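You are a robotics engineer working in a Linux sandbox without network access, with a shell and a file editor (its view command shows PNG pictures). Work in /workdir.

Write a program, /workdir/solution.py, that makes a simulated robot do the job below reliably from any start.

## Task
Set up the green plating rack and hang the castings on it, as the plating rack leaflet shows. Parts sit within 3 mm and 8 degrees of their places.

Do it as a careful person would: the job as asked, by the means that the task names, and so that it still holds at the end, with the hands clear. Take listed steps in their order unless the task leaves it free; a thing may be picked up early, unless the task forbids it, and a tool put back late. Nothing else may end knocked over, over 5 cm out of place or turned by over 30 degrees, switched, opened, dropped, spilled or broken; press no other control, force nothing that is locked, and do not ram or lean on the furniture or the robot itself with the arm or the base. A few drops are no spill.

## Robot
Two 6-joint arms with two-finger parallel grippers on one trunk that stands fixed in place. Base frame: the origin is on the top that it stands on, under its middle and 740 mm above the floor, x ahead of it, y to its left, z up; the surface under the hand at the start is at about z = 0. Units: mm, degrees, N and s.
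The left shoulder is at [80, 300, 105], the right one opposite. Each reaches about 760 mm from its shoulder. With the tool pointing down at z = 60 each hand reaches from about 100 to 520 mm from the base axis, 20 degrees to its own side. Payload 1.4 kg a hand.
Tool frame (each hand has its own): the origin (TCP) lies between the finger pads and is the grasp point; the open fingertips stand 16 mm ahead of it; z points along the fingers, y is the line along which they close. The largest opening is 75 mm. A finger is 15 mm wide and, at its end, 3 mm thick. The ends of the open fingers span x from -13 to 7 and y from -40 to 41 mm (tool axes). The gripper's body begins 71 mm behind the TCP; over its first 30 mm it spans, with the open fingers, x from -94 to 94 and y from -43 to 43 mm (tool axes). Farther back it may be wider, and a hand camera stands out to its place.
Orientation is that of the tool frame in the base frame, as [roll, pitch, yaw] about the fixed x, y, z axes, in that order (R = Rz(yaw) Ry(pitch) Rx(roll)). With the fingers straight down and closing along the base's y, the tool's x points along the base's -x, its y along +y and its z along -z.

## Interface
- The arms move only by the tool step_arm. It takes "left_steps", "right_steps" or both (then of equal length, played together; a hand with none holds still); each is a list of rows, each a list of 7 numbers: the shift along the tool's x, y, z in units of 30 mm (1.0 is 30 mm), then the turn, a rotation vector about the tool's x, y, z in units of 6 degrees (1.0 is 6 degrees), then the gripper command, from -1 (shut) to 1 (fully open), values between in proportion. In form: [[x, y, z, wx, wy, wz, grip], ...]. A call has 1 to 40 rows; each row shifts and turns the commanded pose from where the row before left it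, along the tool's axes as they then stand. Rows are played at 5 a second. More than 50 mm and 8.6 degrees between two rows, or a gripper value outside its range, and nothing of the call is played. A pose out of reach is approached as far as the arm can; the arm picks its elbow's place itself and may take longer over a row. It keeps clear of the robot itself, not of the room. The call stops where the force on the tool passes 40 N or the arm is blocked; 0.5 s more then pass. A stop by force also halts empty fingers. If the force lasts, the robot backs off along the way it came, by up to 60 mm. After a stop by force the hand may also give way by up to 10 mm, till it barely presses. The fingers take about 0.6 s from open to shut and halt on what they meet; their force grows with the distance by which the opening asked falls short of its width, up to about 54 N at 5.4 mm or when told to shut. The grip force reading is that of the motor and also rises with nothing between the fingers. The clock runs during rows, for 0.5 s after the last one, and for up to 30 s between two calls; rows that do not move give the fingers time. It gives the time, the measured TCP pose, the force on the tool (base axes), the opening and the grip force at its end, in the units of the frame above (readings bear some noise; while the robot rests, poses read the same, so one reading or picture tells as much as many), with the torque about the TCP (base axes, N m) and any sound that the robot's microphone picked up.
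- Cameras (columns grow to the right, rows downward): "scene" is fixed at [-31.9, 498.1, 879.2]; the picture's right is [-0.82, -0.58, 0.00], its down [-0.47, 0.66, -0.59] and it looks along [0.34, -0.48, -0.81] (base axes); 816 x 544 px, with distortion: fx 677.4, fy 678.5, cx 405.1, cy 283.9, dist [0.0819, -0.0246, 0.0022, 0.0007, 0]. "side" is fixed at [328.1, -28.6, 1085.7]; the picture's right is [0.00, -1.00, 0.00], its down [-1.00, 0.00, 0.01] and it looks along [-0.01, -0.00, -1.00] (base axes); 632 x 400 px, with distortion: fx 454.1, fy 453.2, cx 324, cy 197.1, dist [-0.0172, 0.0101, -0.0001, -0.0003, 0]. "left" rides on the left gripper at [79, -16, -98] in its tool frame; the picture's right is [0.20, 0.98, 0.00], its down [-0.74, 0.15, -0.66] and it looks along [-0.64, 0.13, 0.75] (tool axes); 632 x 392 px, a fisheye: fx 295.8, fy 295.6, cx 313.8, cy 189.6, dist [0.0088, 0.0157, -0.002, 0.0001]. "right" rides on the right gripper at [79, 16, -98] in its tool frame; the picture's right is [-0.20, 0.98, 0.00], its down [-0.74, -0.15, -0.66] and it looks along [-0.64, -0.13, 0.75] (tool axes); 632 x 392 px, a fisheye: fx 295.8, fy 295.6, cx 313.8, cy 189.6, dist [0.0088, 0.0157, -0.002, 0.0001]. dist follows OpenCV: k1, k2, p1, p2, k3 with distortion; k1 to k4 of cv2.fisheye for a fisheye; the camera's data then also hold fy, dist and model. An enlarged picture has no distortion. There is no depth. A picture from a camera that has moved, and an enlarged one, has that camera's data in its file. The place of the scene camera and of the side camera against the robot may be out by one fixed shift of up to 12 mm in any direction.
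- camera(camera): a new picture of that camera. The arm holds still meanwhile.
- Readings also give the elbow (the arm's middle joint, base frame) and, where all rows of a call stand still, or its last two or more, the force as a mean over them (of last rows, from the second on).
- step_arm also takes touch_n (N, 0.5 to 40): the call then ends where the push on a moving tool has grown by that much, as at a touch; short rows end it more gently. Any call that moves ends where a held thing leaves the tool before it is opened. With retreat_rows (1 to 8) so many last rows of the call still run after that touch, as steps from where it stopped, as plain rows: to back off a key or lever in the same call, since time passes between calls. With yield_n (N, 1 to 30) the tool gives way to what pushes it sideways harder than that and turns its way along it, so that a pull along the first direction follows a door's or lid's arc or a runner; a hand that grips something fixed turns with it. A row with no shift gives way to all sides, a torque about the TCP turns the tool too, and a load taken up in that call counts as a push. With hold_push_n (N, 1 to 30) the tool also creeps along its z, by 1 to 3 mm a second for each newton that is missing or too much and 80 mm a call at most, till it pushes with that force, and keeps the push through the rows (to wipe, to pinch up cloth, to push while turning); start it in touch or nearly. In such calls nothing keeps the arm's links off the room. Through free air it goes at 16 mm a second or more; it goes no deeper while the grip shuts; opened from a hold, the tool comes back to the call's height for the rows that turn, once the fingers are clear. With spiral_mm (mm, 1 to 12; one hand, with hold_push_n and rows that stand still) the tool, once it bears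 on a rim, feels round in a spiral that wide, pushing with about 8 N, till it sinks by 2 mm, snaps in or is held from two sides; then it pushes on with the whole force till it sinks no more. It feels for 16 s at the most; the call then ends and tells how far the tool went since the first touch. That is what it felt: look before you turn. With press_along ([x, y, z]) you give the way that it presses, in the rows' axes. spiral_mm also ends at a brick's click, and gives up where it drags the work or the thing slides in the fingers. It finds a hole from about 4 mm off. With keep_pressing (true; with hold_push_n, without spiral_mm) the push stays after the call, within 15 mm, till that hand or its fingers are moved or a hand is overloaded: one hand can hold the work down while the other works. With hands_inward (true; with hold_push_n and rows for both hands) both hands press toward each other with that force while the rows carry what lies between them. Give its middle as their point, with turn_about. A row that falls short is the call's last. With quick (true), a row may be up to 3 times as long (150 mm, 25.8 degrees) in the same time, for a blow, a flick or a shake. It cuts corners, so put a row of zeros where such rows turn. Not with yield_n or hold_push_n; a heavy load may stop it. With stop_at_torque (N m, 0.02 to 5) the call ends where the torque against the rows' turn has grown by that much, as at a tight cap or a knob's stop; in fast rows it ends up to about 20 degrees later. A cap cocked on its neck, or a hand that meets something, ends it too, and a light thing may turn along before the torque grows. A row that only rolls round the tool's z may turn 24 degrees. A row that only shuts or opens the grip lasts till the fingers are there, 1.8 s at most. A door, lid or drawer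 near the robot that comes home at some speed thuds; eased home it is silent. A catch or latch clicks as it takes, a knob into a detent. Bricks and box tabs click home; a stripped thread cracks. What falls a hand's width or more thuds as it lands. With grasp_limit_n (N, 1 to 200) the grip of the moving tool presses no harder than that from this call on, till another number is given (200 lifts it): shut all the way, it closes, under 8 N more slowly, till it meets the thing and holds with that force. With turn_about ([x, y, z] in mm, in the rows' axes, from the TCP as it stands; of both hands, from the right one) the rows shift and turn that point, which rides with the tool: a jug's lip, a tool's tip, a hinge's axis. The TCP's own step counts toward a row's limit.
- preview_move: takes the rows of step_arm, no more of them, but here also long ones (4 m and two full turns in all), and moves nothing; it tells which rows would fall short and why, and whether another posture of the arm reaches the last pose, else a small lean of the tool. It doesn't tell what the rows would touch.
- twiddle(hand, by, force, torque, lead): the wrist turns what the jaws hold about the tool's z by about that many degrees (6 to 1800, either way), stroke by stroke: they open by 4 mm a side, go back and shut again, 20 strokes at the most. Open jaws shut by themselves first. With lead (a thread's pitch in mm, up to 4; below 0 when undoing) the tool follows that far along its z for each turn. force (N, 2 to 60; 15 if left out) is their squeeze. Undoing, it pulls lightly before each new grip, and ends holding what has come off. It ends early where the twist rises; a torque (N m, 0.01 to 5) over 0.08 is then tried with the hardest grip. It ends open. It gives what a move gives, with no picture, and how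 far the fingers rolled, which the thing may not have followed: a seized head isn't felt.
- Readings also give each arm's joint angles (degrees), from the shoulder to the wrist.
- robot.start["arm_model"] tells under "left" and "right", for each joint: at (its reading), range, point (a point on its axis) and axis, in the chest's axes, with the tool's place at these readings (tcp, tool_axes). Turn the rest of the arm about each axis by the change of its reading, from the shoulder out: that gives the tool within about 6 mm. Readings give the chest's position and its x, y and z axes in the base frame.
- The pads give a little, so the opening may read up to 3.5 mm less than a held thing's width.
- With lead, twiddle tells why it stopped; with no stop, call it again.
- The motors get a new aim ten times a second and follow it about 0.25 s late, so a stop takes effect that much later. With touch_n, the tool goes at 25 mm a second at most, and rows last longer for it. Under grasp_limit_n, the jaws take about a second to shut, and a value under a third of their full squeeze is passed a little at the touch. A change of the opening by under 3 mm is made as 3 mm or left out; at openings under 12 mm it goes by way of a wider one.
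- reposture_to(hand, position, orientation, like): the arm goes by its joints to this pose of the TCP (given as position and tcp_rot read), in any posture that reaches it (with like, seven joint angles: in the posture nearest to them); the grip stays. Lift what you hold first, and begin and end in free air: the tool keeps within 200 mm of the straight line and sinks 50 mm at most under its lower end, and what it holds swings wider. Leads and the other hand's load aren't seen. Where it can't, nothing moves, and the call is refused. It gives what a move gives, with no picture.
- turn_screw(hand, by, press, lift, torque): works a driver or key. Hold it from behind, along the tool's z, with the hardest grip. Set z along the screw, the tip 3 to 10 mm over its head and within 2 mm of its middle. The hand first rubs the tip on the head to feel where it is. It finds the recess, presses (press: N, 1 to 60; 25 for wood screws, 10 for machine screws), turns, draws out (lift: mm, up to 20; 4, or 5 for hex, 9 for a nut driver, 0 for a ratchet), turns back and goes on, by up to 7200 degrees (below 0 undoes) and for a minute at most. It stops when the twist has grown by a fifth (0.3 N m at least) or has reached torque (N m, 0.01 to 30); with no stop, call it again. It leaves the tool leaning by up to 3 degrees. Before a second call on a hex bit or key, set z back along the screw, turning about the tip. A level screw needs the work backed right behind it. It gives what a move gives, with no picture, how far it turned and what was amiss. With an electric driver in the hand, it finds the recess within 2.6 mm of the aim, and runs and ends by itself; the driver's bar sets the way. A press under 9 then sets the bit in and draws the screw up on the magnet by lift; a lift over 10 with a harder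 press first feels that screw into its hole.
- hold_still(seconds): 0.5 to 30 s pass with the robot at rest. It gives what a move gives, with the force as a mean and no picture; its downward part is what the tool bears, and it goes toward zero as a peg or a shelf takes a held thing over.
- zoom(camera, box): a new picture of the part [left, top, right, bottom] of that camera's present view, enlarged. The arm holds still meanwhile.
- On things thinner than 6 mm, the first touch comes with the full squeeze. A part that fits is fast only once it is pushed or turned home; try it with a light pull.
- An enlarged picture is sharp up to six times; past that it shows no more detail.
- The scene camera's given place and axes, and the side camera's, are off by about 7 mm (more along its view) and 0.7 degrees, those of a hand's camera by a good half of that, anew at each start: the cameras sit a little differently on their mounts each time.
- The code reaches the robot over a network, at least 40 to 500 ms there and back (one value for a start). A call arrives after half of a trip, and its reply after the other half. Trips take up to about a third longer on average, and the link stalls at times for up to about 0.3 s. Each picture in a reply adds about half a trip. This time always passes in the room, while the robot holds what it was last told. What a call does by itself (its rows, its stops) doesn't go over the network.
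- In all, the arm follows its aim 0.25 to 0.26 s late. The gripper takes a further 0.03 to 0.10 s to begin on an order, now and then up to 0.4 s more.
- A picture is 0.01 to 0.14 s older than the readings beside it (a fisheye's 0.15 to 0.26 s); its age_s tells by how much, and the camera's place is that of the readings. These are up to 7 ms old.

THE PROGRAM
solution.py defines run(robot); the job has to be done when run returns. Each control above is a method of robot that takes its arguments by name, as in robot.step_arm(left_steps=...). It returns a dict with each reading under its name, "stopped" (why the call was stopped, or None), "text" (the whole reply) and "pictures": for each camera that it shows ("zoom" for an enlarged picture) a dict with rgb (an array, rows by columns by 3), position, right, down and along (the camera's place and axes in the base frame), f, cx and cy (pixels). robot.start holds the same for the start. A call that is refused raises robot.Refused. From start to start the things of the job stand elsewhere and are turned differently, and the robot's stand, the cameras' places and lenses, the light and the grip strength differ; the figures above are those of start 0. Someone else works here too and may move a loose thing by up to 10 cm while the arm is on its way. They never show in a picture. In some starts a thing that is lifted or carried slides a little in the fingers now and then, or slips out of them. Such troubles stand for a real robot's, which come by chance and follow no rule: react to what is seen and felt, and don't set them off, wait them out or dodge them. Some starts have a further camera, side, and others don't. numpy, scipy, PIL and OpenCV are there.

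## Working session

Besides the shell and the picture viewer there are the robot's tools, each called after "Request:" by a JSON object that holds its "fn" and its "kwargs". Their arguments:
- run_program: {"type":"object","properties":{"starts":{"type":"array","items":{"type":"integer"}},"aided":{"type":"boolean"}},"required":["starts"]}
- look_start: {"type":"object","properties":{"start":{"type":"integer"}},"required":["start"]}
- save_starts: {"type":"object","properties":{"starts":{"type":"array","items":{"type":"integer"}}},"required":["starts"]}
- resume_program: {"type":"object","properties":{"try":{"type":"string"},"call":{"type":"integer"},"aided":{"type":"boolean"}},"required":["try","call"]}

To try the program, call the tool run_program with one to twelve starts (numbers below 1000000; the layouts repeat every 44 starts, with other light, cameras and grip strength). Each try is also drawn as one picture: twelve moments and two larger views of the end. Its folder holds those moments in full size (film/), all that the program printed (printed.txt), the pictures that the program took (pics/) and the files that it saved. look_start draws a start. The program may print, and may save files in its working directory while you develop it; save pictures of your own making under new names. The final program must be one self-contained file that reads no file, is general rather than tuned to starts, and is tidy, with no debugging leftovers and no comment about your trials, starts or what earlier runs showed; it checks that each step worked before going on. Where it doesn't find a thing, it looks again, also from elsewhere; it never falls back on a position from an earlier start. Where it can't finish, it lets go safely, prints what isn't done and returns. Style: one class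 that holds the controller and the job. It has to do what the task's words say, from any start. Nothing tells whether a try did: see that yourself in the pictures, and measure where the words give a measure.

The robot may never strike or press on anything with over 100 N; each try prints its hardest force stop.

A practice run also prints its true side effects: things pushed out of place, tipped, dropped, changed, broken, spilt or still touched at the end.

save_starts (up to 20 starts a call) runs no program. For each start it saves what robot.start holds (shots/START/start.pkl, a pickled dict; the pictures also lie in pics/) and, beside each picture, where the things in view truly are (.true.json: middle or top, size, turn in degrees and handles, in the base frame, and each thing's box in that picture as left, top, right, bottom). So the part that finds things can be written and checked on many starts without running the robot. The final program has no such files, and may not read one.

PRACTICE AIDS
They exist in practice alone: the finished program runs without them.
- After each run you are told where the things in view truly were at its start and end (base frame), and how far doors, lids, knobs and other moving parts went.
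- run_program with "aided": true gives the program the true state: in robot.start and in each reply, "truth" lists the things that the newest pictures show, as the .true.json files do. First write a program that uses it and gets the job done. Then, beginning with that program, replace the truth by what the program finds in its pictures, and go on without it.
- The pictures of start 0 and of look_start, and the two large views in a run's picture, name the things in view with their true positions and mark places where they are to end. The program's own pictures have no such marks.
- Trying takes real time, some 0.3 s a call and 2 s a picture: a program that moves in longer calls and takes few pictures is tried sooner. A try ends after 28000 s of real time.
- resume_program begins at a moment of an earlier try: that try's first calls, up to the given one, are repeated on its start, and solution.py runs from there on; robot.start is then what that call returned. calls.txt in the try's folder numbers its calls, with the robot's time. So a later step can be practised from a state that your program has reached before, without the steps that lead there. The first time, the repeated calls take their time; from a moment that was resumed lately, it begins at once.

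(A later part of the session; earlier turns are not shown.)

Request:
{"fn": "run_program", "kwargs": {"starts": [528,529,530,531,532,533,534,535,536,537,538,539]}}

```text
start 528: the program ran to its end; ended at 1441 s after 605 calls; force stops 0; side effects: none; picture: runs/058_start528/film.png
truly, at the start (base frame, mm): plating rack frame middle [393.0, 29.0, 108.0], turned -92.0 degrees; pronged bar middle [368.0, 214.0, 9.0], turned -4.0 degrees; pronged bar middle [418.0, 280.0, 9.0], turned 1.0 degrees; pronged bar middle [398.0, 354.0, 9.0], turned -5.0 degrees; cast ring middle [273.0, -87.0, 12.0], turned 178.0 degrees; cast ring middle [163.0, 4.0, 12.0], turned -35.0 degrees; cast ring middle [355.0, -337.0, 12.0], turned 143.0 degrees; cast ring middle [269.0, 26.0, 12.0], turned 91.0 degrees; cast medium hoop middle [329.0, -228.0, 20.0], turned -83.0 degrees; cast medium hoop middle [368.0, -223.0, 20.0], turned -83.0 degrees; cast medium hoop middle [408.0, -218.0, 20.0], turned -83.0 degrees; cast medium hoop middle [448.0, -213.0, 20.0], turned -83.0 degrees; cast large hoop middle [322.0, -172.0, 23.0], turned -83.0 degrees; cast large hoop middle [361.0, -167.0, 23.0], turned -83.0 degrees; cast large hoop middle [401.0, -162.0, 23.0], turned -83.0 degrees; cast large hoop middle [441.0, -157.0, 23.0], turned -83.0 degrees
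truly, at the end (base frame, mm): plating rack frame middle [393.0, 29.0, 108.0], turned -92.0 degrees; pronged bar middle [322.0, 33.0, 71.0], turned -92.0 degrees; pronged bar middle [367.0, 31.0, 121.0], turned -92.0 degrees; pronged bar middle [412.0, 28.0, 171.0], turned -92.0 degrees; cast ring middle [409.0, 2.0, 155.0], turned 87.0 degrees; cast ring middle [414.0, 106.0, 155.0], turned 88.0 degrees; cast ring middle [405.0, -50.0, 155.0], turned 86.0 degrees; cast ring middle [411.0, 54.0, 155.0], turned 87.0 degrees; cast medium hoop middle [368.0, 109.0, 101.0], turned -92.0 degrees; cast medium hoop middle [366.0, 57.0, 101.0], turned -92.0 degrees; cast medium hoop middle [364.0, 5.0, 101.0], turned -92.0 degrees; cast medium hoop middle [363.0, -47.0, 102.0], turned -94.0 degrees; cast large hoop middle [323.0, 110.0, 48.0], turned -92.0 degrees; cast large hoop middle [315.0, -45.0, 48.0], turned -94.0 degrees; cast large hoop middle [321.0, 58.0, 48.0], turned -93.0 degrees; cast large hoop middle [320.0, 6.0, 48.0], turned -93.0 degrees

start 529: the program ran to its end; ended at 1411 s after 632 calls; force stops 0; side effects: none; picture: runs/058_start529/film.png
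truly, at the start (base frame, mm): plating rack frame middle [357.0, 56.0, 108.0], turned -92.0 degrees; pronged bar middle [350.0, 214.0, 9.0], turned 0.0 degrees; pronged bar middle [399.0, 303.0, 9.0], turned 11.0 degrees; pronged bar middle [416.0, 377.0, 9.0], turned 178.0 degrees; cast ring middle [161.0, 54.0, 12.0], turned -50.0 degrees; cast ring middle [223.0, -71.0, 12.0], turned -62.0 degrees; cast ring middle [167.0, -28.0, 12.0], turned 166.0 degrees; cast ring middle [92.0, -121.0, 12.0], turned -67.0 degrees; cast medium hoop middle [290.0, -227.0, 20.0], turned -91.0 degrees; cast medium hoop middle [330.0, -228.0, 20.0], turned -91.0 degrees; cast medium hoop middle [370.0, -229.0, 20.0], turned -91.0 degrees; cast medium hoop middle [410.0, -230.0, 20.0], turned -91.0 degrees; cast large hoop middle [292.0, -171.0, 23.0], turned -91.0 degrees; cast large hoop middle [332.0, -172.0, 23.0], turned -91.0 degrees; cast large hoop middle [372.0, -173.0, 23.0], turned -91.0 degrees; cast large hoop middle [412.0, -174.0, 23.0], turned -91.0 degrees
truly, at the end (base frame, mm): plating rack frame middle [357.0, 56.0, 108.0], turned -92.0 degrees; pronged bar middle [331.0, 58.0, 121.0], turned -92.0 degrees; pronged bar middle [286.0, 59.0, 71.0], turned -92.0 degrees; pronged bar middle [376.0, 55.0, 171.0], turned -92.0 degrees; cast ring middle [371.0, -23.0, 155.0], turned 87.0 degrees; cast ring middle [374.0, 29.0, 155.0], turned -93.0 degrees; cast ring middle [378.0, 133.0, 155.0], turned -93.0 degrees; cast ring middle [375.0, 81.0, 155.0], turned 88.0 degrees; cast medium hoop middle [328.0, 84.0, 101.0], turned -92.0 degrees; cast medium hoop middle [331.0, 136.0, 101.0], turned -92.0 degrees; cast medium hoop middle [328.0, 32.0, 101.0],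 turned -91.0 degrees; cast medium hoop middle [327.0, -20.0, 101.0], turned -92.0 degrees; cast large hoop middle [287.0, 137.0, 48.0], turned -91.0 degrees; cast large hoop middle [281.0, -18.0, 48.0], turned -93.0 degrees; cast large hoop middle [285.0, 85.0, 48.0], turned -92.0 degrees; cast large hoop middle [284.0, 34.0, 48.0], turned -92.0 degrees
the hook is not where it was

start 530: the program ran to its end; ended at 1404 s after 636 calls; force stops 0; side effects: none; picture: runs/058_start530/film.png
truly, at the start (base frame, mm): plating rack frame middle [364.0, 27.0, 108.0], turned -90.0 degrees; pronged bar middle [302.0, 200.0, 9.0], turned -2.0 degrees; pronged bar middle [324.0, 263.0, 9.0], turned -1.0 degrees; pronged bar middle [392.0, 356.0, 9.0], turned -14.0 degrees; cast ring middle [244.0, -49.0, 12.0], turned -162.0 degrees; cast ring middle [182.0, -226.0, 12.0], turned 60.0 degrees; cast ring middle [369.0, -308.0, 12.0], turned 91.0 degrees; cast ring middle [399.0, -319.0, 12.0], turned -92.0 degrees; cast medium hoop middle [275.0, -197.0, 20.0], turned -92.0 degrees; cast medium hoop middle [315.0, -198.0, 20.0], turned -92.0 degrees; cast medium hoop middle [355.0, -199.0, 20.0], turned -92.0 degrees; cast medium hoop middle [395.0, -200.0, 20.0], turned -92.0 degrees; cast large hoop middle [277.0, -141.0, 23.0], turned -92.0 degrees; cast large hoop middle [317.0, -142.0, 23.0], turned -92.0 degrees; cast large hoop middle [356.0, -143.0, 23.0], turned -92.0 degrees; cast large hoop middle [396.0, -144.0, 23.0], turned -92.0 degrees
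truly, at the end (base frame, mm): plating rack frame middle [364.0, 27.0, 108.0], turned -90.0 degrees; pronged bar middle [293.0, 28.0, 71.0], turned -90.0 degrees; pronged bar middle [338.0, 28.0, 121.0], turned -90.0 degrees; pronged bar middle [383.0, 27.0, 171.0], turned -90.0 degrees; cast ring middle [381.0, 1.0, 155.0], turned -90.0 degrees; cast ring middle [382.0, -51.0, 155.0], turned -95.0 degrees; cast ring middle [381.0, 105.0, 155.0], turned 91.0 degrees; cast ring middle [382.0, 53.0, 155.0], turned -90.0 degrees; cast medium hoop middle [336.0, -50.0, 101.0], turned -90.0 degrees; cast medium hoop middle [336.0, 106.0, 101.0], turned -89.0 degrees; cast medium hoop middle [337.0, 54.0, 101.0], turned -90.0 degrees; cast medium hoop middle [336.0, 2.0, 101.0], turned -89.0 degrees; cast large hoop middle [291.0, 105.0, 48.0], turned -88.0 degrees; cast large hoop middle [291.0, -51.0, 48.0], turned -91.0 degrees; cast large hoop middle [291.0, 54.0, 49.0], turned 92.0 degrees; cast large hoop middle [292.0, 1.0, 48.0], turned -92.0 degrees

start 531: the program ran to its end; ended at 1372 s after 658 calls; force stops 0; side effects: none; picture: runs/058_start531/film.png
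truly, at the start (base frame, mm): plating rack frame middle [330.0, 107.0, 108.0], turned -91.0 degrees; pronged bar middle [233.0, 267.0, 9.0], turned 1.0 degrees; pronged bar middle [328.0, 318.0, 9.0], turned 0.0 degrees; pronged bar middle [363.0, 376.0, 9.0], turned 7.0 degrees; cast ring middle [347.0, -239.0, 12.0], turned -121.0 degrees; cast ring middle [418.0, -107.0, 12.0], turned -85.0 degrees; cast ring middle [106.0, -70.0, 12.0], turned -178.0 degrees; cast ring middle [108.0, 48.0, 12.0], turned -13.0 degrees; cast medium hoop middle [246.0, -121.0, 20.0], turned -93.0 degrees; cast medium hoop middle [286.0, -123.0, 20.0], turned -93.0 degrees; cast medium hoop middle [326.0, -125.0, 20.0], turned -93.0 degrees; cast medium hoop middle [366.0, -127.0, 20.0], turned -93.0 degrees; cast large hoop middle [249.0, -65.0, 23.0], turned -93.0 degrees; cast large hoop middle [289.0, -67.0, 23.0], turned -93.0 degrees; cast large hoop middle [329.0, -69.0, 23.0], turned -93.0 degrees; cast large hoop middle [369.0, -71.0, 23.0], turned -93.0 degrees
truly, at the end (base frame, mm): plating rack frame middle [330.0, 107.0, 108.0], turned -91.0 degrees; pronged bar middle [349.0, 106.0, 171.0], turned -91.0 degrees; pronged bar middle [304.0, 108.0, 121.0], turned -91.0 degrees; pronged bar middle [259.0, 108.0, 71.0], turned -91.0 degrees; cast ring middle [348.0, 81.0, 155.0], turned -91.0 degrees; cast ring middle [347.0, 29.0, 155.0], turned -91.0 degrees; cast ring middle [347.0, 132.0, 155.0], turned -91.0 degrees; cast ring middle [348.0, 184.0, 155.0], turned 90.0 degrees; cast medium hoop middle [303.0, 186.0, 101.0], turned -90.0 degrees; cast medium hoop middle [304.0, 134.0, 101.0], turned -91.0 degrees; cast medium hoop middle [303.0, 82.0, 101.0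], turned -90.0 degrees; cast medium hoop middle [302.0, 30.0, 102.0], turned -92.0 degrees; cast large hoop middle [258.0, 186.0, 48.0], turned -86.0 degrees; cast large hoop middle [257.0, 30.0, 48.0], turned -92.0 degrees; cast large hoop middle [257.0, 134.0, 49.0], turned 90.0 degrees; cast large hoop middle [258.0, 82.0, 49.0], turned 88.0 degrees

start 532: the program ran to its end; ended at 1538 s after 659 calls; force stops 0; side effects: none; picture: runs/058_start532/film.png
truly, at the start (base frame, mm): plating rack frame middle [329.0, 105.0, 108.0], turned -91.0 degrees; pronged bar middle [286.0, 298.0, 9.0], turned -6.0 degrees; pronged bar middle [280.0, 427.0, 9.0], turned -4.0 degrees; pronged bar middle [277.0, 367.0, 9.0], turned 1.0 degrees; cast ring middle [430.0, -181.0, 12.0], turned 131.0 degrees; cast ring middle [206.0, -34.0, 12.0], turned -60.0 degrees; cast ring middle [230.0, -253.0, 12.0], turned 158.0 degrees; cast ring middle [425.0, -46.0, 12.0], turned 8.0 degrees; cast medium hoop middle [255.0, -191.0, 20.0], turned -83.0 degrees; cast medium hoop middle [295.0, -186.0, 20.0], turned -83.0 degrees; cast medium hoop middle [335.0, -180.0, 20.0], turned -83.0 degrees; cast medium hoop middle [374.0, -175.0, 20.0], turned -83.0 degrees; cast large hoop middle [248.0, -135.0, 23.0], turned -83.0 degrees; cast large hoop middle [288.0, -130.0, 23.0], turned -83.0 degrees; cast large hoop middle [327.0, -125.0, 23.0], turned -83.0 degrees; cast large hoop middle [367.0, -120.0, 23.0], turned -83.0 degrees
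truly, at the end (base frame, mm): plating rack frame middle [329.0, 105.0, 108.0], turned -91.0 degrees; pronged bar middle [348.0, 106.0, 171.0], turned -91.0 degrees; pronged bar middle [303.0, 106.0, 121.0], turned -91.0 degrees; pronged bar middle [258.0, 107.0, 71.0], turned -91.0 degrees; cast ring middle [348.0, 131.0, 155.0], turned 89.0 degrees; cast ring middle [348.0, 184.0, 155.0], turned -91.0 degrees; cast ring middle [344.0, 28.0, 155.0], turned -91.0 degrees; cast ring middle [347.0, 80.0, 155.0], turned -91.0 degrees; cast medium hoop middle [301.0, 80.0, 101.0], turned 89.0 degrees; cast medium hoop middle [301.0, 28.0, 102.0], turned 88.0 degrees; cast medium hoop middle [303.0, 184.0, 101.0], turned -90.0 degrees; cast medium hoop middle [300.0, 132.0, 101.0], turned -91.0 degrees; cast large hoop middle [255.0, 81.0, 48.0], turned 89.0 degrees; cast large hoop middle [257.0, 185.0, 49.0], turned -90.0 degrees; cast large hoop middle [255.0, 29.0, 48.0], turned -93.0 degrees; cast large hoop middle [257.0, 133.0, 48.0], turned -92.0 degrees
the right arm stopped: a row fell short

start 533: the program ran to its end; ended at 2116 s after 790 calls; force stops 0; side effects: none; picture: runs/058_start533/film.png
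truly, at the start (base frame, mm): plating rack frame middle [367.0, 85.0, 108.0], turned -92.0 degrees; pronged bar middle [393.0, 256.0, 9.0], turned -175.0 degrees; pronged bar middle [263.0, 324.0, 9.0], turned 2.0 degrees; pronged bar middle [450.0, 404.0, 9.0], turned 174.0 degrees; cast ring middle [239.0, -228.0, 12.0], turned -157.0 degrees; cast ring middle [461.0, -271.0, 12.0], turned 84.0 degrees; cast ring middle [429.0, -308.0, 12.0], turned -90.0 degrees; cast ring middle [291.0, -256.0, 12.0], turned -158.0 degrees; cast medium hoop middle [301.0, -145.0, 20.0], turned -91.0 degrees; cast medium hoop middle [341.0, -146.0, 20.0], turned -91.0 degrees; cast medium hoop middle [381.0, -147.0, 20.0], turned -91.0 degrees; cast medium hoop middle [421.0, -148.0, 20.0], turned -91.0 degrees; cast large hoop middle [302.0, -89.0, 23.0], turned -91.0 degrees; cast large hoop middle [342.0, -90.0, 23.0], turned -91.0 degrees; cast large hoop middle [382.0, -91.0, 23.0], turned -91.0 degrees; cast large hoop middle [422.0, -92.0, 23.0], turned -91.0 degrees
truly, at the end (base frame, mm): plating rack frame middle [367.0, 85.0, 108.0], turned -92.0 degrees; pronged bar middle [385.0, 85.0, 171.0], turned -92.0 degrees; pronged bar middle [340.0, 86.0, 121.0], turned -92.0 degrees; pronged bar middle [295.0, 88.0, 71.0], turned -92.0 degrees; cast ring middle [386.0, 163.0, 155.0], turned -91.0 degrees; cast ring middle [381.0, 7.0, 155.0], turned 88.0 degrees; cast ring middle [382.0, 58.0, 155.0], turned -92.0 degrees; cast ring middle [384.0, 110.0, 155.0], turned -91.0 degrees; cast medium hoop middle [341.0, 164.0, 101.0], turned -91.0 degrees; cast medium hoop middle [340.0, 112.0, 101.0], turned -92.0 degrees; cast medium hoop middle [339.0, 60.0, 101.0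], turned -92.0 degrees; cast medium hoop middle [338.0, 8.0, 102.0], turned -92.0 degrees; cast large hoop middle [293.0, 10.0, 49.0], turned -94.0 degrees; cast large hoop middle [294.0, 114.0, 49.0], turned -93.0 degrees; cast large hoop middle [293.0, 62.0, 49.0], turned -94.0 degrees; cast large hoop middle [295.0, 166.0, 49.0], turned -91.0 degrees
no clear way for the left arm
the left arm stopped: stopped in row 12 (left hand): the held thing left the tool; the commanded pose is now the measured one

start 534: the program ran to its end; ended at 1499 s after 631 calls; force stops 0; side effects: none; picture: runs/058_start534/film.png
truly, at the start (base frame, mm): plating rack frame middle [390.0, 90.0, 108.0], turned -90.0 degrees; pronged bar middle [379.0, 252.0, 9.0], turned 0.0 degrees; pronged bar middle [363.0, 362.0, 9.0], turned 0.0 degrees; pronged bar middle [320.0, 304.0, 9.0], turned 2.0 degrees; cast ring middle [453.0, -151.0, 12.0], turned 83.0 degrees; cast ring middle [171.0, 29.0, 12.0], turned -8.0 degrees; cast ring middle [446.0, -272.0, 12.0], turned -62.0 degrees; cast ring middle [406.0, -313.0, 12.0], turned -71.0 degrees; cast medium hoop middle [290.0, -147.0, 20.0], turned -90.0 degrees; cast medium hoop middle [330.0, -147.0, 20.0], turned -90.0 degrees; cast medium hoop middle [370.0, -147.0, 20.0], turned -90.0 degrees; cast medium hoop middle [410.0, -147.0, 20.0], turned -90.0 degrees; cast large hoop middle [290.0, -91.0, 23.0], turned -90.0 degrees; cast large hoop middle [330.0, -91.0, 23.0], turned -90.0 degrees; cast large hoop middle [370.0, -91.0, 23.0], turned -90.0 degrees; cast large hoop middle [410.0, -91.0, 23.0], turned -90.0 degrees
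truly, at the end (base frame, mm): plating rack frame middle [390.0, 90.0, 108.0], turned -90.0 degrees; pronged bar middle [364.0, 91.0, 121.0], turned -90.0 degrees; pronged bar middle [319.0, 91.0, 71.0], turned -90.0 degrees; pronged bar middle [409.0, 91.0, 171.0], turned -90.0 degrees; cast ring middle [408.0, 13.0, 155.0], turned 91.0 degrees; cast ring middle [406.0, 169.0, 155.0], turned 90.0 degrees; cast ring middle [406.0, 65.0, 155.0], turned -88.0 degrees; cast ring middle [407.0, 117.0, 155.0], turned -89.0 degrees; cast medium hoop middle [363.0, 169.0, 102.0], turned -90.0 degrees; cast medium hoop middle [363.0, 65.0, 101.0], turned -90.0 degrees; cast medium hoop middle [362.0, 117.0, 101.0], turned -90.0 degrees; cast medium hoop middle [363.0, 13.0, 102.0], turned -91.0 degrees; cast large hoop middle [316.0, 169.0, 49.0], turned -87.0 degrees; cast large hoop middle [317.0, 13.0, 48.0], turned -91.0 degrees; cast large hoop middle [317.0, 117.0, 48.0], turned -90.0 degrees; cast large hoop middle [317.0, 65.0, 49.0], turned -89.0 degrees

start 535: the program ran to its end; ended at 1404 s after 664 calls; force stops 0; side effects: none; picture: runs/058_start535/film.png
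truly, at the start (base frame, mm): plating rack frame middle [388.0, 83.0, 108.0], turned -93.0 degrees; pronged bar middle [363.0, 256.0, 9.0], turned 177.0 degrees; pronged bar middle [397.0, 323.0, 9.0], turned -1.0 degrees; pronged bar middle [363.0, 392.0, 9.0], turned -2.0 degrees; cast ring middle [134.0, -219.0, 12.0], turned -46.0 degrees; cast ring middle [286.0, -270.0, 12.0], turned 13.0 degrees; cast ring middle [145.0, -38.0, 12.0], turned 160.0 degrees; cast ring middle [470.0, -165.0, 12.0], turned -96.0 degrees; cast medium hoop middle [303.0, -151.0, 20.0], turned -88.0 degrees; cast medium hoop middle [343.0, -149.0, 20.0], turned -88.0 degrees; cast medium hoop middle [383.0, -148.0, 20.0], turned -88.0 degrees; cast medium hoop middle [423.0, -146.0, 20.0], turned -88.0 degrees; cast large hoop middle [301.0, -95.0, 23.0], turned -88.0 degrees; cast large hoop middle [341.0, -93.0, 23.0], turned -88.0 degrees; cast large hoop middle [381.0, -92.0, 23.0], turned -88.0 degrees; cast large hoop middle [421.0, -90.0, 23.0], turned -88.0 degrees
truly, at the end (base frame, mm): plating rack frame middle [388.0, 82.0, 108.0], turned -93.0 degrees; pronged bar middle [407.0, 81.0, 171.0], turned -93.0 degrees; pronged bar middle [317.0, 88.0, 71.0], turned -93.0 degrees; pronged bar middle [362.0, 85.0, 121.0], turned -93.0 degrees; cast ring middle [400.0, 3.0, 155.0], turned 86.0 degrees; cast ring middle [406.0, 107.0, 155.0], turned 87.0 degrees; cast ring middle [410.0, 159.0, 155.0], turned -93.0 degrees; cast ring middle [403.0, 55.0, 155.0], turned -94.0 degrees; cast medium hoop middle [365.0, 163.0, 101.0], turned -93.0 degrees; cast medium hoop middle [362.0, 111.0, 101.0], turned -93.0 degrees; cast medium hoop middle [359.0, 59.0, 101.0],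 turned -92.0 degrees; cast medium hoop middle [357.0, 7.0, 102.0], turned -94.0 degrees; cast large hoop middle [319.0, 165.0, 48.0], turned -92.0 degrees; cast large hoop middle [309.0, 9.0, 48.0], turned -95.0 degrees; cast large hoop middle [317.0, 114.0, 49.0], turned -93.0 degrees; cast large hoop middle [315.0, 61.0, 49.0], turned -93.0 degrees

start 536: the program ran to its end; ended at 1510 s after 675 calls; force stops 0; side effects: none; picture: runs/058_start536/film.png
truly, at the start (base frame, mm): plating rack frame middle [317.0, 92.0, 108.0], turned -92.0 degrees; pronged bar middle [293.0, 255.0, 9.0], turned 1.0 degrees; pronged bar middle [330.0, 316.0, 9.0], turned -2.0 degrees; pronged bar middle [276.0, 420.0, 9.0], turned 3.0 degrees; cast ring middle [415.0, -324.0, 12.0], turned 6.0 degrees; cast ring middle [312.0, -290.0, 12.0], turned -78.0 degrees; cast ring middle [204.0, -144.0, 12.0], turned 9.0 degrees; cast ring middle [139.0, -192.0, 12.0], turned 98.0 degrees; cast medium hoop middle [260.0, -164.0, 20.0], turned -89.0 degrees; cast medium hoop middle [300.0, -163.0, 20.0], turned -89.0 degrees; cast medium hoop middle [340.0, -162.0, 20.0], turned -89.0 degrees; cast medium hoop middle [380.0, -161.0, 20.0], turned -89.0 degrees; cast large hoop middle [259.0, -108.0, 23.0], turned -89.0 degrees; cast large hoop middle [299.0, -107.0, 23.0], turned -89.0 degrees; cast large hoop middle [339.0, -106.0, 23.0], turned -89.0 degrees; cast large hoop middle [379.0, -105.0, 23.0], turned -89.0 degrees
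truly, at the end (base frame, mm): plating rack frame middle [317.0, 92.0, 108.0], turned -92.0 degrees; pronged bar middle [336.0, 93.0, 171.0], turned -92.0 degrees; pronged bar middle [246.0, 96.0, 71.0], turned -92.0 degrees; pronged bar middle [291.0, 94.0, 121.0], turned -92.0 degrees; cast ring middle [333.0, 66.0, 155.0], turned 88.0 degrees; cast ring middle [335.0, 119.0, 155.0], turned -92.0 degrees; cast ring middle [337.0, 171.0, 155.0], turned 88.0 degrees; cast ring middle [330.0, 15.0, 155.0], turned -90.0 degrees; cast medium hoop middle [286.0, 16.0, 101.0], turned 89.0 degrees; cast medium hoop middle [292.0, 172.0, 102.0], turned -92.0 degrees; cast medium hoop middle [289.0, 120.0, 101.0], turned -93.0 degrees; cast medium hoop middle [288.0, 68.0, 101.0], turned -94.0 degrees; cast large hoop middle [246.0, 173.0, 48.0], turned -91.0 degrees; cast large hoop middle [241.0, 17.0, 48.0], turned -94.0 degrees; cast large hoop middle [245.0, 121.0, 48.0], turned -92.0 degrees; cast large hoop middle [243.0, 70.0, 48.0], turned -92.0 degrees
the left arm stopped: stopped in row 9 (left hand): the held thing left the tool; the commanded pose is now the measured one

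start 537: the program ran to its end; ended at 1569 s after 625 calls; force stops 0; side effects: none; picture: runs/058_start537/film.png
truly, at the start (base frame, mm): plating rack frame middle [390.0, 90.0, 108.0], turned -90.0 degrees; pronged bar middle [350.0, 264.0, 9.0], turned 0.0 degrees; pronged bar middle [348.0, 323.0, 9.0], turned -3.0 degrees; pronged bar middle [317.0, 397.0, 9.0], turned -8.0 degrees; cast ring middle [102.0, -18.0, 12.0], turned 17.0 degrees; cast ring middle [154.0, -232.0, 12.0], turned 14.0 degrees; cast ring middle [100.0, -59.0, 12.0], turned 5.0 degrees; cast ring middle [481.0, -277.0, 4.0], turned 30.0 degrees; cast medium hoop middle [306.0, -208.0, 20.0], turned -81.0 degrees; cast medium hoop middle [346.0, -202.0, 20.0], turned -81.0 degrees; cast medium hoop middle [386.0, -196.0, 20.0], turned -81.0 degrees; cast medium hoop middle [425.0, -190.0, 20.0], turned -81.0 degrees; cast large hoop middle [298.0, -152.0, 23.0], turned -81.0 degrees; cast large hoop middle [338.0, -146.0, 23.0], turned -81.0 degrees; cast large hoop middle [377.0, -141.0, 23.0], turned -81.0 degrees; cast large hoop middle [417.0, -135.0, 23.0], turned -81.0 degrees
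truly, at the end (base frame, mm): plating rack frame middle [390.0, 90.0, 108.0], turned -90.0 degrees; pronged bar middle [319.0, 91.0, 71.0], turned -90.0 degrees; pronged bar middle [364.0, 91.0, 121.0], turned -90.0 degrees; pronged bar middle [409.0, 91.0, 171.0], turned -90.0 degrees; cast ring middle [407.0, 169.0, 155.0], turned -89.0 degrees; cast ring middle [407.0, 13.0, 155.0], turned 91.0 degrees; cast ring middle [406.0, 65.0, 155.0], turned 91.0 degrees; cast ring middle [406.0, 117.0, 155.0], turned -90.0 degrees; cast medium hoop middle [362.0, 169.0, 101.0], turned -89.0 degrees; cast medium hoop middle [361.0, 117.0, 101.0], turned -89.0 degrees; cast medium hoop middle [362.0, 65.0, 101.0], turned -89.0 degrees; cast medium hoop middle [361.0, 13.0, 101.0], turned -90.0 degrees; cast large hoop middle [316.0, 13.0, 48.0], turned -91.0 degrees; cast large hoop middle [315.0, 169.0, 48.0], turned -89.0 degrees; cast large hoop middle [316.0, 116.0, 48.0], turned -89.0 degrees; cast large hoop middle [318.0, 65.0, 49.0], turned -89.0 degrees

start 538: the program ran to its end; ended at 1471 s after 636 calls; force stops 0; side effects: none; picture: runs/058_start538/film.png
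truly, at the start (base frame, mm): plating rack frame middle [350.0, 65.0, 108.0], turned -90.0 degrees; pronged bar middle [302.0, 224.0, 9.0], turned -1.0 degrees; pronged bar middle [350.0, 270.0, 9.0], turned 0.0 degrees; pronged bar middle [313.0, 334.0, 9.0], turned 8.0 degrees; cast ring middle [120.0, -165.0, 12.0], turned 135.0 degrees; cast ring middle [246.0, -258.0, 12.0], turned -162.0 degrees; cast ring middle [220.0, -101.0, 12.0], turned -114.0 degrees; cast ring middle [325.0, -290.0, 12.0], turned 76.0 degrees; cast medium hoop middle [332.0, -159.0, 20.0], turned -98.0 degrees; cast medium hoop middle [371.0, -165.0, 20.0], turned -98.0 degrees; cast medium hoop middle [411.0, -170.0, 20.0], turned -98.0 degrees; cast medium hoop middle [451.0, -176.0, 20.0], turned -98.0 degrees; cast large hoop middle [340.0, -104.0, 23.0], turned -98.0 degrees; cast large hoop middle [379.0, -109.0, 23.0], turned -98.0 degrees; cast large hoop middle [419.0, -115.0, 23.0], turned -98.0 degrees; cast large hoop middle [458.0, -120.0, 23.0], turned -98.0 degrees
truly, at the end (base frame, mm): plating rack frame middle [350.0, 65.0, 108.0], turned -90.0 degrees; pronged bar middle [324.0, 66.0, 121.0], turned -90.0 degrees; pronged bar middle [279.0, 66.0, 71.0], turned -90.0 degrees; pronged bar middle [369.0, 64.0, 171.0], turned -90.0 degrees; cast ring middle [367.0, 142.0, 155.0], turned -91.0 degrees; cast ring middle [367.0, -14.0, 155.0], turned -91.0 degrees; cast ring middle [367.0, 89.0, 155.0], turned -91.0 degrees; cast ring middle [367.0, 38.0, 155.0], turned 89.0 degrees; cast medium hoop middle [323.0, 144.0, 101.0], turned -90.0 degrees; cast medium hoop middle [323.0, 91.0, 101.0], turned -90.0 degrees; cast medium hoop middle [322.0, 39.0, 101.0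], turned -90.0 degrees; cast medium hoop middle [322.0, -13.0, 101.0], turned -90.0 degrees; cast large hoop middle [278.0, 92.0, 49.0], turned 90.0 degrees; cast large hoop middle [278.0, 39.0, 48.0], turned -92.0 degrees; cast large hoop middle [278.0, 144.0, 48.0], turned -89.0 degrees; cast large hoop middle [277.0, -12.0, 48.0], turned -92.0 degrees

start 539: the program ran to its end; ended at 1635 s after 703 calls; force stops 0; side effects: none; picture: runs/058_start539/film.png
truly, at the start (base frame, mm): plating rack frame middle [402.0, -64.0, 108.0], turned -88.0 degrees; pronged bar middle [349.0, 115.0, 9.0], turned 1.0 degrees; pronged bar middle [467.0, 212.0, 9.0], turned -174.0 degrees; pronged bar middle [89.0, 45.0, 9.0], turned -86.0 degrees; cast ring middle [470.0, -285.0, 12.0], turned -72.0 degrees; cast ring middle [219.0, -293.0, 12.0], turned 35.0 degrees; cast ring middle [397.0, -413.0, 12.0], turned -117.0 degrees; cast medium hoop middle [283.0, -288.0, 20.0], turned -91.0 degrees; cast medium hoop middle [323.0, -289.0, 20.0], turned -91.0 degrees; cast medium hoop middle [363.0, -289.0, 20.0], turned -91.0 degrees; cast medium hoop middle [403.0, -290.0, 20.0], turned -91.0 degrees; cast large hoop middle [285.0, -232.0, 23.0], turned -91.0 degrees; cast large hoop middle [325.0, -233.0, 23.0], turned -91.0 degrees; cast large hoop middle [365.0, -233.0, 23.0], turned -91.0 degrees; cast large hoop middle [405.0, -234.0, 23.0], turned -91.0 degrees; copper hook middle [263.0, -155.0, 6.0], turned 171.0 degrees
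truly, at the end (base frame, mm): plating rack frame middle [402.0, -64.0, 108.0], turned -88.0 degrees; pronged bar middle [331.0, -65.0, 71.0], turned -88.0 degrees; pronged bar middle [421.0, -63.0, 171.0], turned -88.0 degrees; pronged bar middle [376.0, -65.0, 121.0], turned -88.0 degrees; cast ring middle [420.0, -89.0, 155.0], turned -89.0 degrees; cast ring middle [421.0, -141.0, 155.0], turned 90.0 degrees; cast ring middle [419.0, -37.0, 155.0], turned 92.0 degrees; cast ring middle [416.0, 15.0, 155.0], turned -88.0 degrees; cast medium hoop middle [377.0, -143.0, 101.0], turned -95.0 degrees; cast medium hoop middle [375.0, -91.0, 101.0], turned -90.0 degrees; cast medium hoop middle [372.0, 13.0, 101.0], turned -88.0 degrees; cast medium hoop middle [373.0, -39.0, 101.0], turned -89.0 degrees; cast large hoop middle [332.0, -143.0, 49.0], turned -90.0 degrees; cast large hoop middle [327.0, 13.0, 48.0], turned -87.0 degrees; cast large hoop middle [329.0, -39.0, 48.0], turned -89.0 degrees; cast large hoop middle [330.0, -91.0, 49.0], turned -96.0 degrees
something is in the way to the hook
```

```bash
cd /workdir && cat hk.py pz.py && python3 hk.py 58
```

```text
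"""hk.py RUN [starts]: last fixed-camera pictures of each start around both hooks, with the wanted outline dotted in"""
from v import *
import os
rows=[];S=130
for d in sorted(glob.glob(f'runs/{int(sys.argv[1]):03d}_start*'),key=os.path.getmtime):
    if sys.argv[2:] and d.split('start')[1] not in sys.argv[2:]: continue
    P=sorted(glob.glob(d+'/pics/*_zoom.json'),key=lambda s:-int(s.split('/')[-1].split('_')[0]));got={}
    for p in P[:40]:
        J=json.load(open(p));c='scene' if abs(J['position'][1])>250 else 'side'
        if J['position'][2]>650 and c not in got and 1000<J['f']<2600: got[c]=mkview(dict(J,rgb=np.ascontiguousarray(cv2.imread(p[:-5]+'.png')[...,::-1])))
    ims=[];txt=d.split('start')[1]
    for c in ('scene','side'):
        if c not in got: ims+=[np.zeros((S,S,3),np.uint8)]*2;continue
        v=got[c];f=best_fit(v,SHAPES['frame'],rack_guesses(v),[9,9,9,.7,.7,4],v.hidden)
        for s in seats()[-2:]:
            sh=Bag(**vars(SHAPES['hook']));sh.edges=sh.edges[::4];ims.append(over(v,[(sh,f.pose@s.pose)],S,txt=d.split('start')[1]))
            if c=='side' or len(got)==1: h=fit(v,SHAPES['hook'],f.pose@s.pose,spread([2,2,.5,1,1,12]),v.hidden);t=twist(inv(f.pose@s.pose)@h.pose);txt+=f' {c} {norm(t[:3]):.1f}mm yaw{t[5]:.0f} s{h.score:.1f}'
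    print(txt);rows+=ims
show(rows,12 if len(rows)>24 else 8)
"""pz.py RUN.START [a:b[:step] | n n n] : list or show the pictures of a final-build run"""
import sys,json,glob,cv2,numpy as np
r,s=sys.argv[1].split('.');d=f'runs/{int(r):03d}_start{s}/pics/'
N=sorted(int(f.split('/')[-1].split('_')[0]) for f in glob.glob(d+'*_zoom.json'))
J={n:json.load(open(d+f'{n:03d}_zoom.json')) for n in N}
def cam(j): p=j['position'];return 'S' if p[2]>700 and abs(p[1])>250 else 'T' if p[2]>700 else 'h'
if len(sys.argv)==2 or sys.argv[2]=='l':
    a=int(sys.argv[3]) if len(sys.argv)>3 else 0;b=int(sys.argv[4]) if len(sys.argv)>4 else 1e9
    print(len(N),' '.join(f"{n}:{cam(j)}"+(('(%d,%d,%d)'%tuple(j['position'])) if cam(j)=='h' else '') for n,j in J.items() if a<=n<b and (len(sys.argv)>2 or j['position'][2]<190)));sys.exit()
ns=[]
for a in sys.argv[2:]: ns+=list(range(*map(int,a.split(':')))) if ':' in a else [int(a)]
ims=[];S=640 if len(ns)<5 else 420 if len(ns)<10 else 250
for n in ns:
    n=N[n] if n<0 else n;im=cv2.imread(d+f'{n:03d}_zoom.png');z=S/max(im.shape);im=cv2.resize((255*(im/255.)**.7).astype(np.uint8),None,fx=z,fy=z,interpolation=cv2.INTER_AREA);cv2.putText(im,str(n),(2,14),0,.5,(0,255,255));ims.append(im)
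k=1280//S;h=max(i.shape[0] for i in ims);M=np.zeros((h*((len(ims)+k-1)//k),S*min(k,len(ims)),3),np.uint8)
for i,im in enumerate(ims): M[i//k*h:i//k*h+im.shape[0],i%k*S:i%k*S+im.shape[1]]=im
cv2.imwrite('m.png',M)
530 side 0.9mm yaw3 s0.7 side 1.2mm yaw-1 s0.8
528 side 1.5mm yaw1 s0.9 side 1.7mm yaw-2 s0.9
531 side 1.2mm yaw5 s0.8 side 1.5mm yaw1 s0.8
534 side 1.2mm yaw2 s0.8 side 1.0mm yaw-0 s0.9
529 side 1.5mm yaw-1 s0.9 side 1.5mm yaw-1 s1.0
538 scene 1.1mm yaw4 s0.8 scene 1.6mm yaw1 s0.7
535 side 1.2mm yaw1 s0.8 side 1.3mm yaw-1 s0.9
536 side 1.0mm yaw5 s0.8 side 1.0mm yaw-1 s0.9
537 side 1.2mm yaw1 s0.9 side 0.9mm yaw-3 s0.7
532 side 1.1mm yaw2 s0.8 side 1.5mm yaw1 s0.8
539 side 1.0mm yaw-1 s0.9 side 1.5mm yaw-0 s0.8
533 side 1.1mm yaw7 s0.8 side 1.4mm yaw1 s0.8
```

View /workdir/m.png

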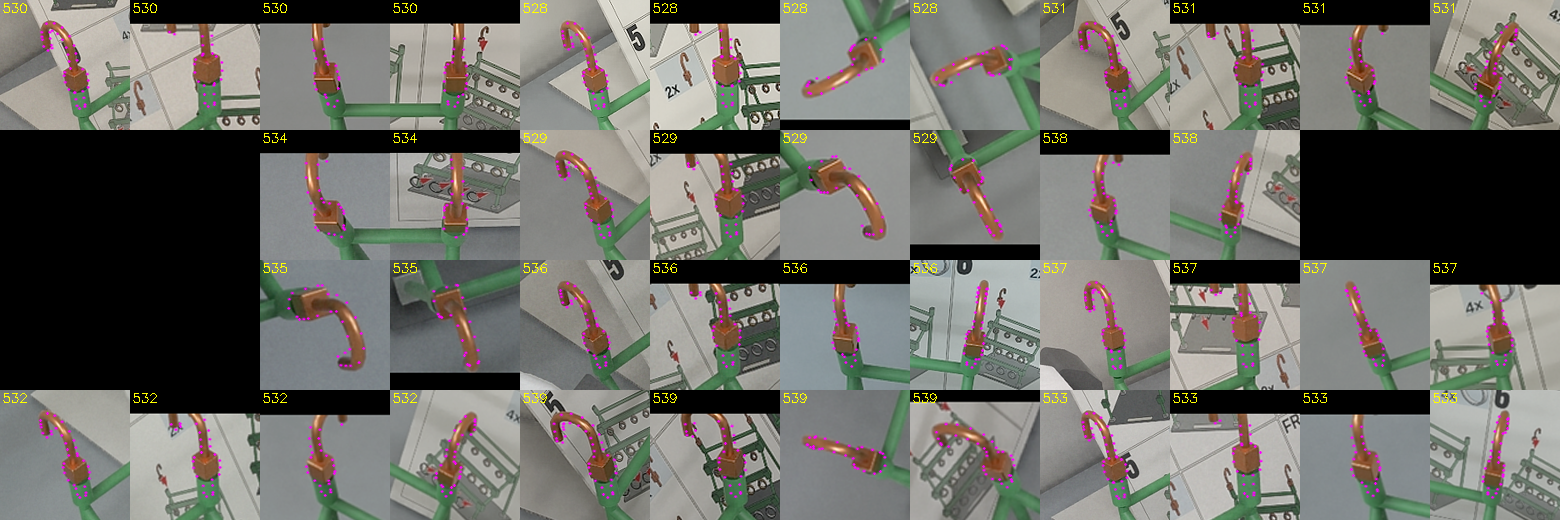

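```bash
cd /workdir && sed -n '/def seat_part/,$p' src/p5.py
```

```text
    def seat_part(self, arm, seat):
        """Carries the held part to its seat, puts it in and lets go."""
        thing = arm.held
        put = {'bar': self.lay_bar, 'hook': self.plant_hook}.get(seat.kind, self.hang_casting)
        for _ in range(5):
            reach = self.best_seating(arm, seat, Bag(pose=inv(arm.hold), width=arm.width))
            if not reach:
                break
            place = inv(self.rack.pose) @ reach.tool @ arm.hold
            way = self.way_in(seat.kind, reach.tool, True)
            self.make_way(arm, reach.tool)
            self.travel(arm, self.solve(arm, way[0]))
            self.watch(arm, thing, way[-2])
            hold = arm.hold
            seen = self.attempt(self.sight_held, arm, self.sight_rack(arm))
            if not seen or abs(twist(inv(hold) @ arm.hold)).max() > 7:
                arm.hold = hold  # the leaflet behind the rack can mislead, so look again over the table
                self.park(arm)
                self.sight_held(arm)
                continue
            target = self.rack.pose @ place @ inv(arm.hold)
            if abs(twist(inv(reach.tool) @ target)).max() > 7:
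                continue
            arm.way_out = self.way_in(seat.kind, target, True)[-2::-1]
            if put(arm, place):
                thing.seat, seat.thing, thing.on_rack = seat, thing, place
                self.let_go(arm)
                return
            self.back_out(arm)
        raise Setback(f'the {seat.kind} does not go into its seat')

    def seat_miss(self, seat):
        """How far, in mm and in degrees, a seat's part was last seen from its place."""
        off = inv(seat.pose) @ seat.thing.on_rack
        angle = np.degrees(np.arccos(min(1, abs(off[0, 0])))) if seat.kind in RADIUS else norm(twist(off)[3:])
        return norm(off[:3, 3]), angle

    def inspect(self, arm, seat):
        """Checks that a part has stayed in its seat: with the hands' cameras, or else with the fixed ones."""
        if not self.sight_at_rack(arm, seat.thing):
            self.review()
        elif seat.kind in RADIUS:
            seat.thing.on_rack = seat.pose

    def remeasure(self, thing, views):
        """The pose of a part on the rack that suits all these views best.  A casting may be anywhere on its prong."""
        shape, masks = SHAPES[thing.kind], [self.masked_for(view, thing) for view in views]
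        guesses, results = [thing.on_rack], []
        if thing.kind in RADIUS:
            guesses = [thing.seat.pose @ frame(x, .6, rz=yaw) for x in np.linspace(-6, 6, 9) for yaw in (0, -14, 14)]
        for guess in guesses:
            known = Bag(pose=self.rack.pose @ guess, cov=spread([1, .6, .3, *SEAT_PLAY[thing.kind]]))
            hits = count = 0
            for view, hidden in zip(views, masks):
                found = fit(view, shape, known.pose, known.cov, hidden, (5, 4, 3, 3), known.pose)
                known = found if found.count > 25 and found.score > GOOD_SCORE[shape.colour] else known
                hits, count = hits + found.score * found.count, count + found.count
            results.append(Bag(pose=known.pose, score=hits / (count + 10), count=count))
        for view, hidden in zip(views, masks):
            if shape.colour == 'silver' and view.name in self.backdrops:  # the label's letters also fit that outline
                new = changes(view, self.backdrops[view.name])
                for found in results:
                    found.score += (filled(view, shape, found.pose, hidden, new) - .37) / len(views)
        oddness = [abs(twist(inv(thing.seat.pose) @ guess)).sum() / 200 for guess in guesses]
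        return max(zip(results, oddness), key=lambda pair: pair[0].score - pair[1])[0]

    def review_seat(self, seat, views):
        """Measures a seat's part.  Gives it if it may be gone though thought there, or be there though thought lost."""
        place = self.rack.pose @ seat.pose
        thing = seat.thing or Bag(kind=seat.kind, pose=place, seat=seat, on_rack=seat.pose, lead=1.)
        found = self.remeasure(thing, views)
        before, thing.lead = thing.lead, found.score - (.55 if SHAPES[seat.kind].colour == 'silver' else .3)
        if thing.lead > min(0, seat.attempts / 20 - .2):
            thing.on_rack = inv(self.rack.pose) @ found.pose
        if thing.lead > .35:
            self.note_seated(thing)
        doubtful = thing.lead < min(0, before - .1) and found.count > 40 if seat.thing else thing.lead > -.2
        return doubtful and thing

    def look_closer(self, thing):
        """Lets a hand's camera decide whether a part is in its seat."""
        seat, measured = thing.seat, thing.on_rack
        thing.pose, lead, thing.lead = self.rack.pose @ measured, thing.lead, 1.
        choice = self.best_hold(thing)
        self.make_way(choice.arm, choice.tool)
        self.travel(choice.arm, self.solve(choice.arm, self.way_in(seat.kind, choice.tool, True)[0]),
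                    choice.grasp.width + SPARE_OPENING[False])
        self.sight_rack(choice.arm)
        self.note_seated(thing)
        if not self.sight_at_rack(choice.arm, thing):
            print(f'a {seat.kind} is not in its seat')
            self.forget(thing)
        elif seat.kind in RADIUS and self.seat_miss(seat)[1] < 8:
            thing.on_rack = measured
        thing.lead = lead

    def review(self):
        """Measures all that is on the rack with the fixed cameras, which see best where on its prong a casting is."""
        self.uncover(self.rack.pose)
        views = [view for name in self.fixed if (view := self.gauged_view(name))]
        doubtful = [self.review_seat(seat, views)
                    for seat in self.seats if seat.thing or seat.attempts and self.missing(seat.kind)]
        for thing in filter(None, doubtful):
            unlikely = thing.lead < -.2
            if not self.attempt(self.look_closer, thing) and unlikely:
                self.forget(thing)
        if not self.seated('large hoop'):
            self.backdrops = {view.name: view for view in views}
        self.carry_along()

    def turn_hook(self, seat):
        """Takes a hook that stands in its socket by the collar, and turns its curl to the back."""
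        yaw = heading(seat.thing.on_rack)
        turn = self.best_turn(seat, yaw)
        if not turn:
            raise Setback('no room to turn the hook')
        arm = turn.arm
        self.pick(arm, seat.thing, turn.grasp)
        tool = self.tool_pose(arm)
        axis = frame(*(tool @ arm.hold)[:3, 3])
        yaw = heading(inv(self.rack.pose) @ tool @ arm.hold)
        arc = [axis @ frame(rz=-angle) @ inv(axis) @ tool for angle in np.linspace(0, yaw, 8)[1:]]
        self.glide(arm, arc, 10., free=False)
        self.bring(arm, frame(z=-.5) @ seat.pose, [2, 2, 1.5, 3, 3, 1.2], free=False)
        self.let_go(arm)
        self.inspect(arm, seat)

    def best_hold(self, thing):
        """The best arm, grasp and tool pose for a part that is on the rack."""
        ways = TURNING_GRASPS if thing.kind == 'hook' else GRASPS[thing.kind]
        choice = cheapest([Bag(arm=arm, grasp=grasp, tool=reach.tool, cost=grasp.cost + reach.cost)
                           for arm, grasp in itertools.product(self.arms, ways)
                           if (reach := self.best_reach(arm, thing.kind, thing.pose, grasp, True, thing))])
        if not choice:
            raise Setback(f'no room to get at the {thing.kind} on the rack')
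        return choice

    def take_hold(self, seat):
        """Closes the handier hand on a part that is on the rack, and gives that arm."""
        choice = self.best_hold(seat.thing)
        self.pick(choice.arm, seat.thing, choice.grasp)
        return choice.arm

    def shift_casting(self, seat):
        """Moves a casting along its prong, and turns it square."""
        arm = self.take_hold(seat)
        self.bring(arm, frame(z=4) @ seat.thing.on_rack, pace=3., free=False)
        self.bring(arm, frame(0, .5, 4) @ seat.aim, [.5, 1.2, 2, 4, 1.5, 1.5], pace=3.)
        self.bring(arm, frame(0, .5, 1.3) @ seat.aim, [1, 1.5, 1.3, 4, 2.5, 2], pace=3., free=False)
        self.let_go(arm)
        self.inspect(arm, seat)

    def take_out(self, seat):
        """Takes a part that does not sit well off the rack again."""
        self.lift(self.take_hold(seat))

    # ------------------------------------------------------------ the job

    def is_done(self, seat, limits=(2.2, 5.5)):
        return bool(seat.thing) and (np.array(self.seat_miss(seat)) < limits).all()

    def bears_castings(self, seat):
        return any(other.thing and other.base is seat for other in self.seats)

    def needs_work(self, seat):
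        blocked = seat.base and not seat.base.thing or self.bears_castings(seat)
        return not self.is_done(seat) and not blocked and seat.attempts < ATTEMPTS

    def fetch(self, seat):
        """Takes up a part for a seat, or moves one to where it can be taken up the right way."""
        if self.in_doubt and seat.attempts > 1 and self.missing(seat.kind):  # a lost part may have ended in the seat
            self.review()
            if seat.thing:
                return
        self.daring = 2 * min(3, seat.attempts // 3)
        plan = not self.in_doubt and self.plan(seat)
        if not plan:
            self.survey()
            while not (plan := self.plan(seat)) and self.daring < 6:
                self.daring += 2
        if not plan:
            seat.attempts += 3
            self.review()
            raise Setback(f'no {seat.kind} can be taken')
        self.tries.append(Bag(kind=seat.kind, arm=plan.arm, grasp=plan.grasp, at=plan.thing.pose[:3, 3]))
        self.pick(plan.arm, plan.thing, plan.grasp)
        if plan.arm.held:
            self.lift(plan.arm)
            if plan.via is not None:
                self.set_down(plan.arm, [plan.via])

    def work_on(self, seat):
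        if any(arm.held for arm in self.arms):
            raise Setback('a hand is not free')
        if seat.thing:
            {'bar': self.take_out, 'hook': self.turn_hook}.get(seat.kind, self.shift_casting)(seat)
        else:
            self.fetch(seat)
        for arm in self.arms:
            if arm.held:
                self.seat_part(arm, seat)
                self.inspect(arm, seat)

    def free_hand(self, arm):
        """Brings a hand clear and empty."""
        if arm.held and arm.held.seat:
            self.let_go(arm)
        if arm.held and not self.holds_well(arm):
            self.forget(arm.held)
            arm.held = None
            self.set_grip(arm, arm.width + SPARE_OPENING[True])
        self.back_out(arm)
        if arm.held:
            self.set_down(arm, self.free_places(arm.held))

    def unload(self, arm):
        """Lets go of a part that cannot be carried to a free place, as low as there is room to go."""
        others, tool = self.robot_balls([self.other(arm)]), self.tool_pose(arm)
        path = list(itertools.takewhile(lambda q: leeway(q) > 0 and self.gaps_at(arm, q, others, False).min() > 0,
                                        (self.solve(arm, frame(z=-down) @ tool) for down in range(5, 400, 5))))
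        if path:
            self.drive(arm, path, 10., free=False)
        self.let_go(arm)

    def attempt(self, step, *arguments, tries=1):
        """Runs a step, again after a setback if there are tries left, and tells whether it came through."""
        for _ in range(tries):
            try:
                step(*arguments)
                return True
            except (Setback, self.robot.Refused, *FAILED_MEASURES) as setback:
                print(setback)
        return False

    def complete(self, seats):
        """Works on these seats, and checks them, till none needs any more."""
        while any(self.needs_work(seat) for seat in seats):
            for seat in seats:
                while self.needs_work(seat):
                    seat.attempts += 1
                    if not self.attempt(self.work_on, seat):
                        self.recover()
                        if seat.thing:
                            break
            self.attempt(self.review, tries=2)

    def recover(self):
        self.in_doubt = True
        for arm in self.arms:
            if not self.attempt(self.free_hand, arm, tries=4) and arm.held:
                self.attempt(self.unload, arm)

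    def run(self):
        for name in self.fixed:
            self.attempt(self.overview, name)
        for arm in self.arms:
            self.attempt(self.raise_arm, arm)
        if self.attempt(self.get_ready, tries=3):
            for step in range(len(PARTS)):
                self.complete([seat for seat in self.seats if seat.kind in PARTS[:step + 1]])
            self.uncover(self.rack.pose)
        for seat in self.seats:
            if not self.is_done(seat, (3, 8)):
                fault = 'not quite in its place' if seat.thing else 'missing from the rack'
                print(f'not done: a {seat.kind} is {fault}')


def run(robot):
    PlatingRackJob(robot).run()
```

```bash
cd /workdir && cat > ck.py <<'EOF'
"""ck.py RUN.START [seat numbers]: measures castings in the last fixed-camera pictures; montage of given seats"""
from v import *
r,s=sys.argv[1].split('.');d=f'runs/{int(r):03d}_start{s}'
P=sorted(glob.glob(d+'/pics/*_zoom.json'),key=lambda s:-int(s.split('/')[-1].split('_')[0]));got={}
for p in P[:40]:
    J=json.load(open(p));c='scene' if abs(J['position'][1])>250 else 'side'
    if J['position'][2]>650 and c not in got and 1000<J['f']<2600: got[c]=mkview(dict(J,rgb=np.ascontiguousarray(cv2.imread(p[:-5]+'.png')[...,::-1])))
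ims=[]
for c,v in got.items():
    f=best_fit(v,SHAPES['frame'],rack_guesses(v),[9,9,9,.7,.7,4],v.hidden)
    for n in map(int,sys.argv[2:]):
        st=seats()[n];sh=SHAPES[st.kind];h=fit(v,sh,f.pose@st.pose,spread([2,1,.5,1,4,8]),v.hidden,(5,4,3,3));t=twist(inv(f.pose@st.pose)@h.pose)
        print(c,n,st.kind,(f.pose@st.pose)[:3,3].round(),t.round(1),round(h.score,2))
        s2=Bag(**vars(sh));ims.append(over(v,[(s2,f.pose@st.pose)],300,txt=f'{c} {n}'))
show(ims,len(sys.argv)-2)
EOF
python3 ck.py 58.539 7 8 9 10 11 12 13 14
```

```text
side 7 medium hoop [374.  10. 109.] [ 0.7 -1.1  0.  -0.1 -1.9  0.4] 0.85
side 8 medium hoop [376. -42. 109.] [ 0.8 -0.9  0.   0.1 -1.8 -0.2] 0.79
side 9 medium hoop [377. -94. 108.] [ 1.1 -1.   0.1  0.  -1.7 -1.4] 0.83
side 10 medium hoop [ 379. -146.  108.] [ 0.9 -1.1  0.1 -0.  -1.8 -1. ] 0.82
side 11 large hoop [329.   9.  56.] [ 1.5  0.2 -0.  -0.2 -5.5  0.1] 0.95
side 12 large hoop [ 334. -147.   55.] [ 1.5  0.7 -0.  -0.  -5.3  0.7] 0.97
side 13 large hoop [331. -43.  56.] [ 1.7  0.  -0.  -0.1 -5.5 -0.2] 0.88
side 14 large hoop [332. -95.  55.] [ 1.3  0.5 -0.  -0.1 -5.3  0.6] 0.81
scene 7 medium hoop [368.  15.  90.] [ 0.2 -0.9  0.2 -0.  -0.5 -1.2] 0.81
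scene 8 medium hoop [369. -37.  90.] [ 0.1 -0.9  0.2 -0.  -0.2 -1.3] 0.85
scene 9 medium hoop [371. -89.  89.] [ 0.4 -0.7  0.2  0.  -0.  -2.6] 0.82
scene 10 medium hoop [ 373. -141.   89.] [ 0.5 -1.   0.2  0.  -2.1 -1.2] 0.78
scene 11 large hoop [322.  14.  37.] [ 1.   0.2 -0.   0.1 -3.5  0.9] 0.89
scene 12 large hoop [ 328. -142.   36.] [ 1.1  0.7 -0.1  0.  -3.6  0.3] 0.84
scene 13 large hoop [324. -38.  37.] [ 0.1  0.7 -0.1 -0.   1.7 -0.8] 0.78
scene 14 large hoop [326. -90.  36.] [ 0.9  0.7 -0.1  0.1 -3.3  1.5] 0.86
```

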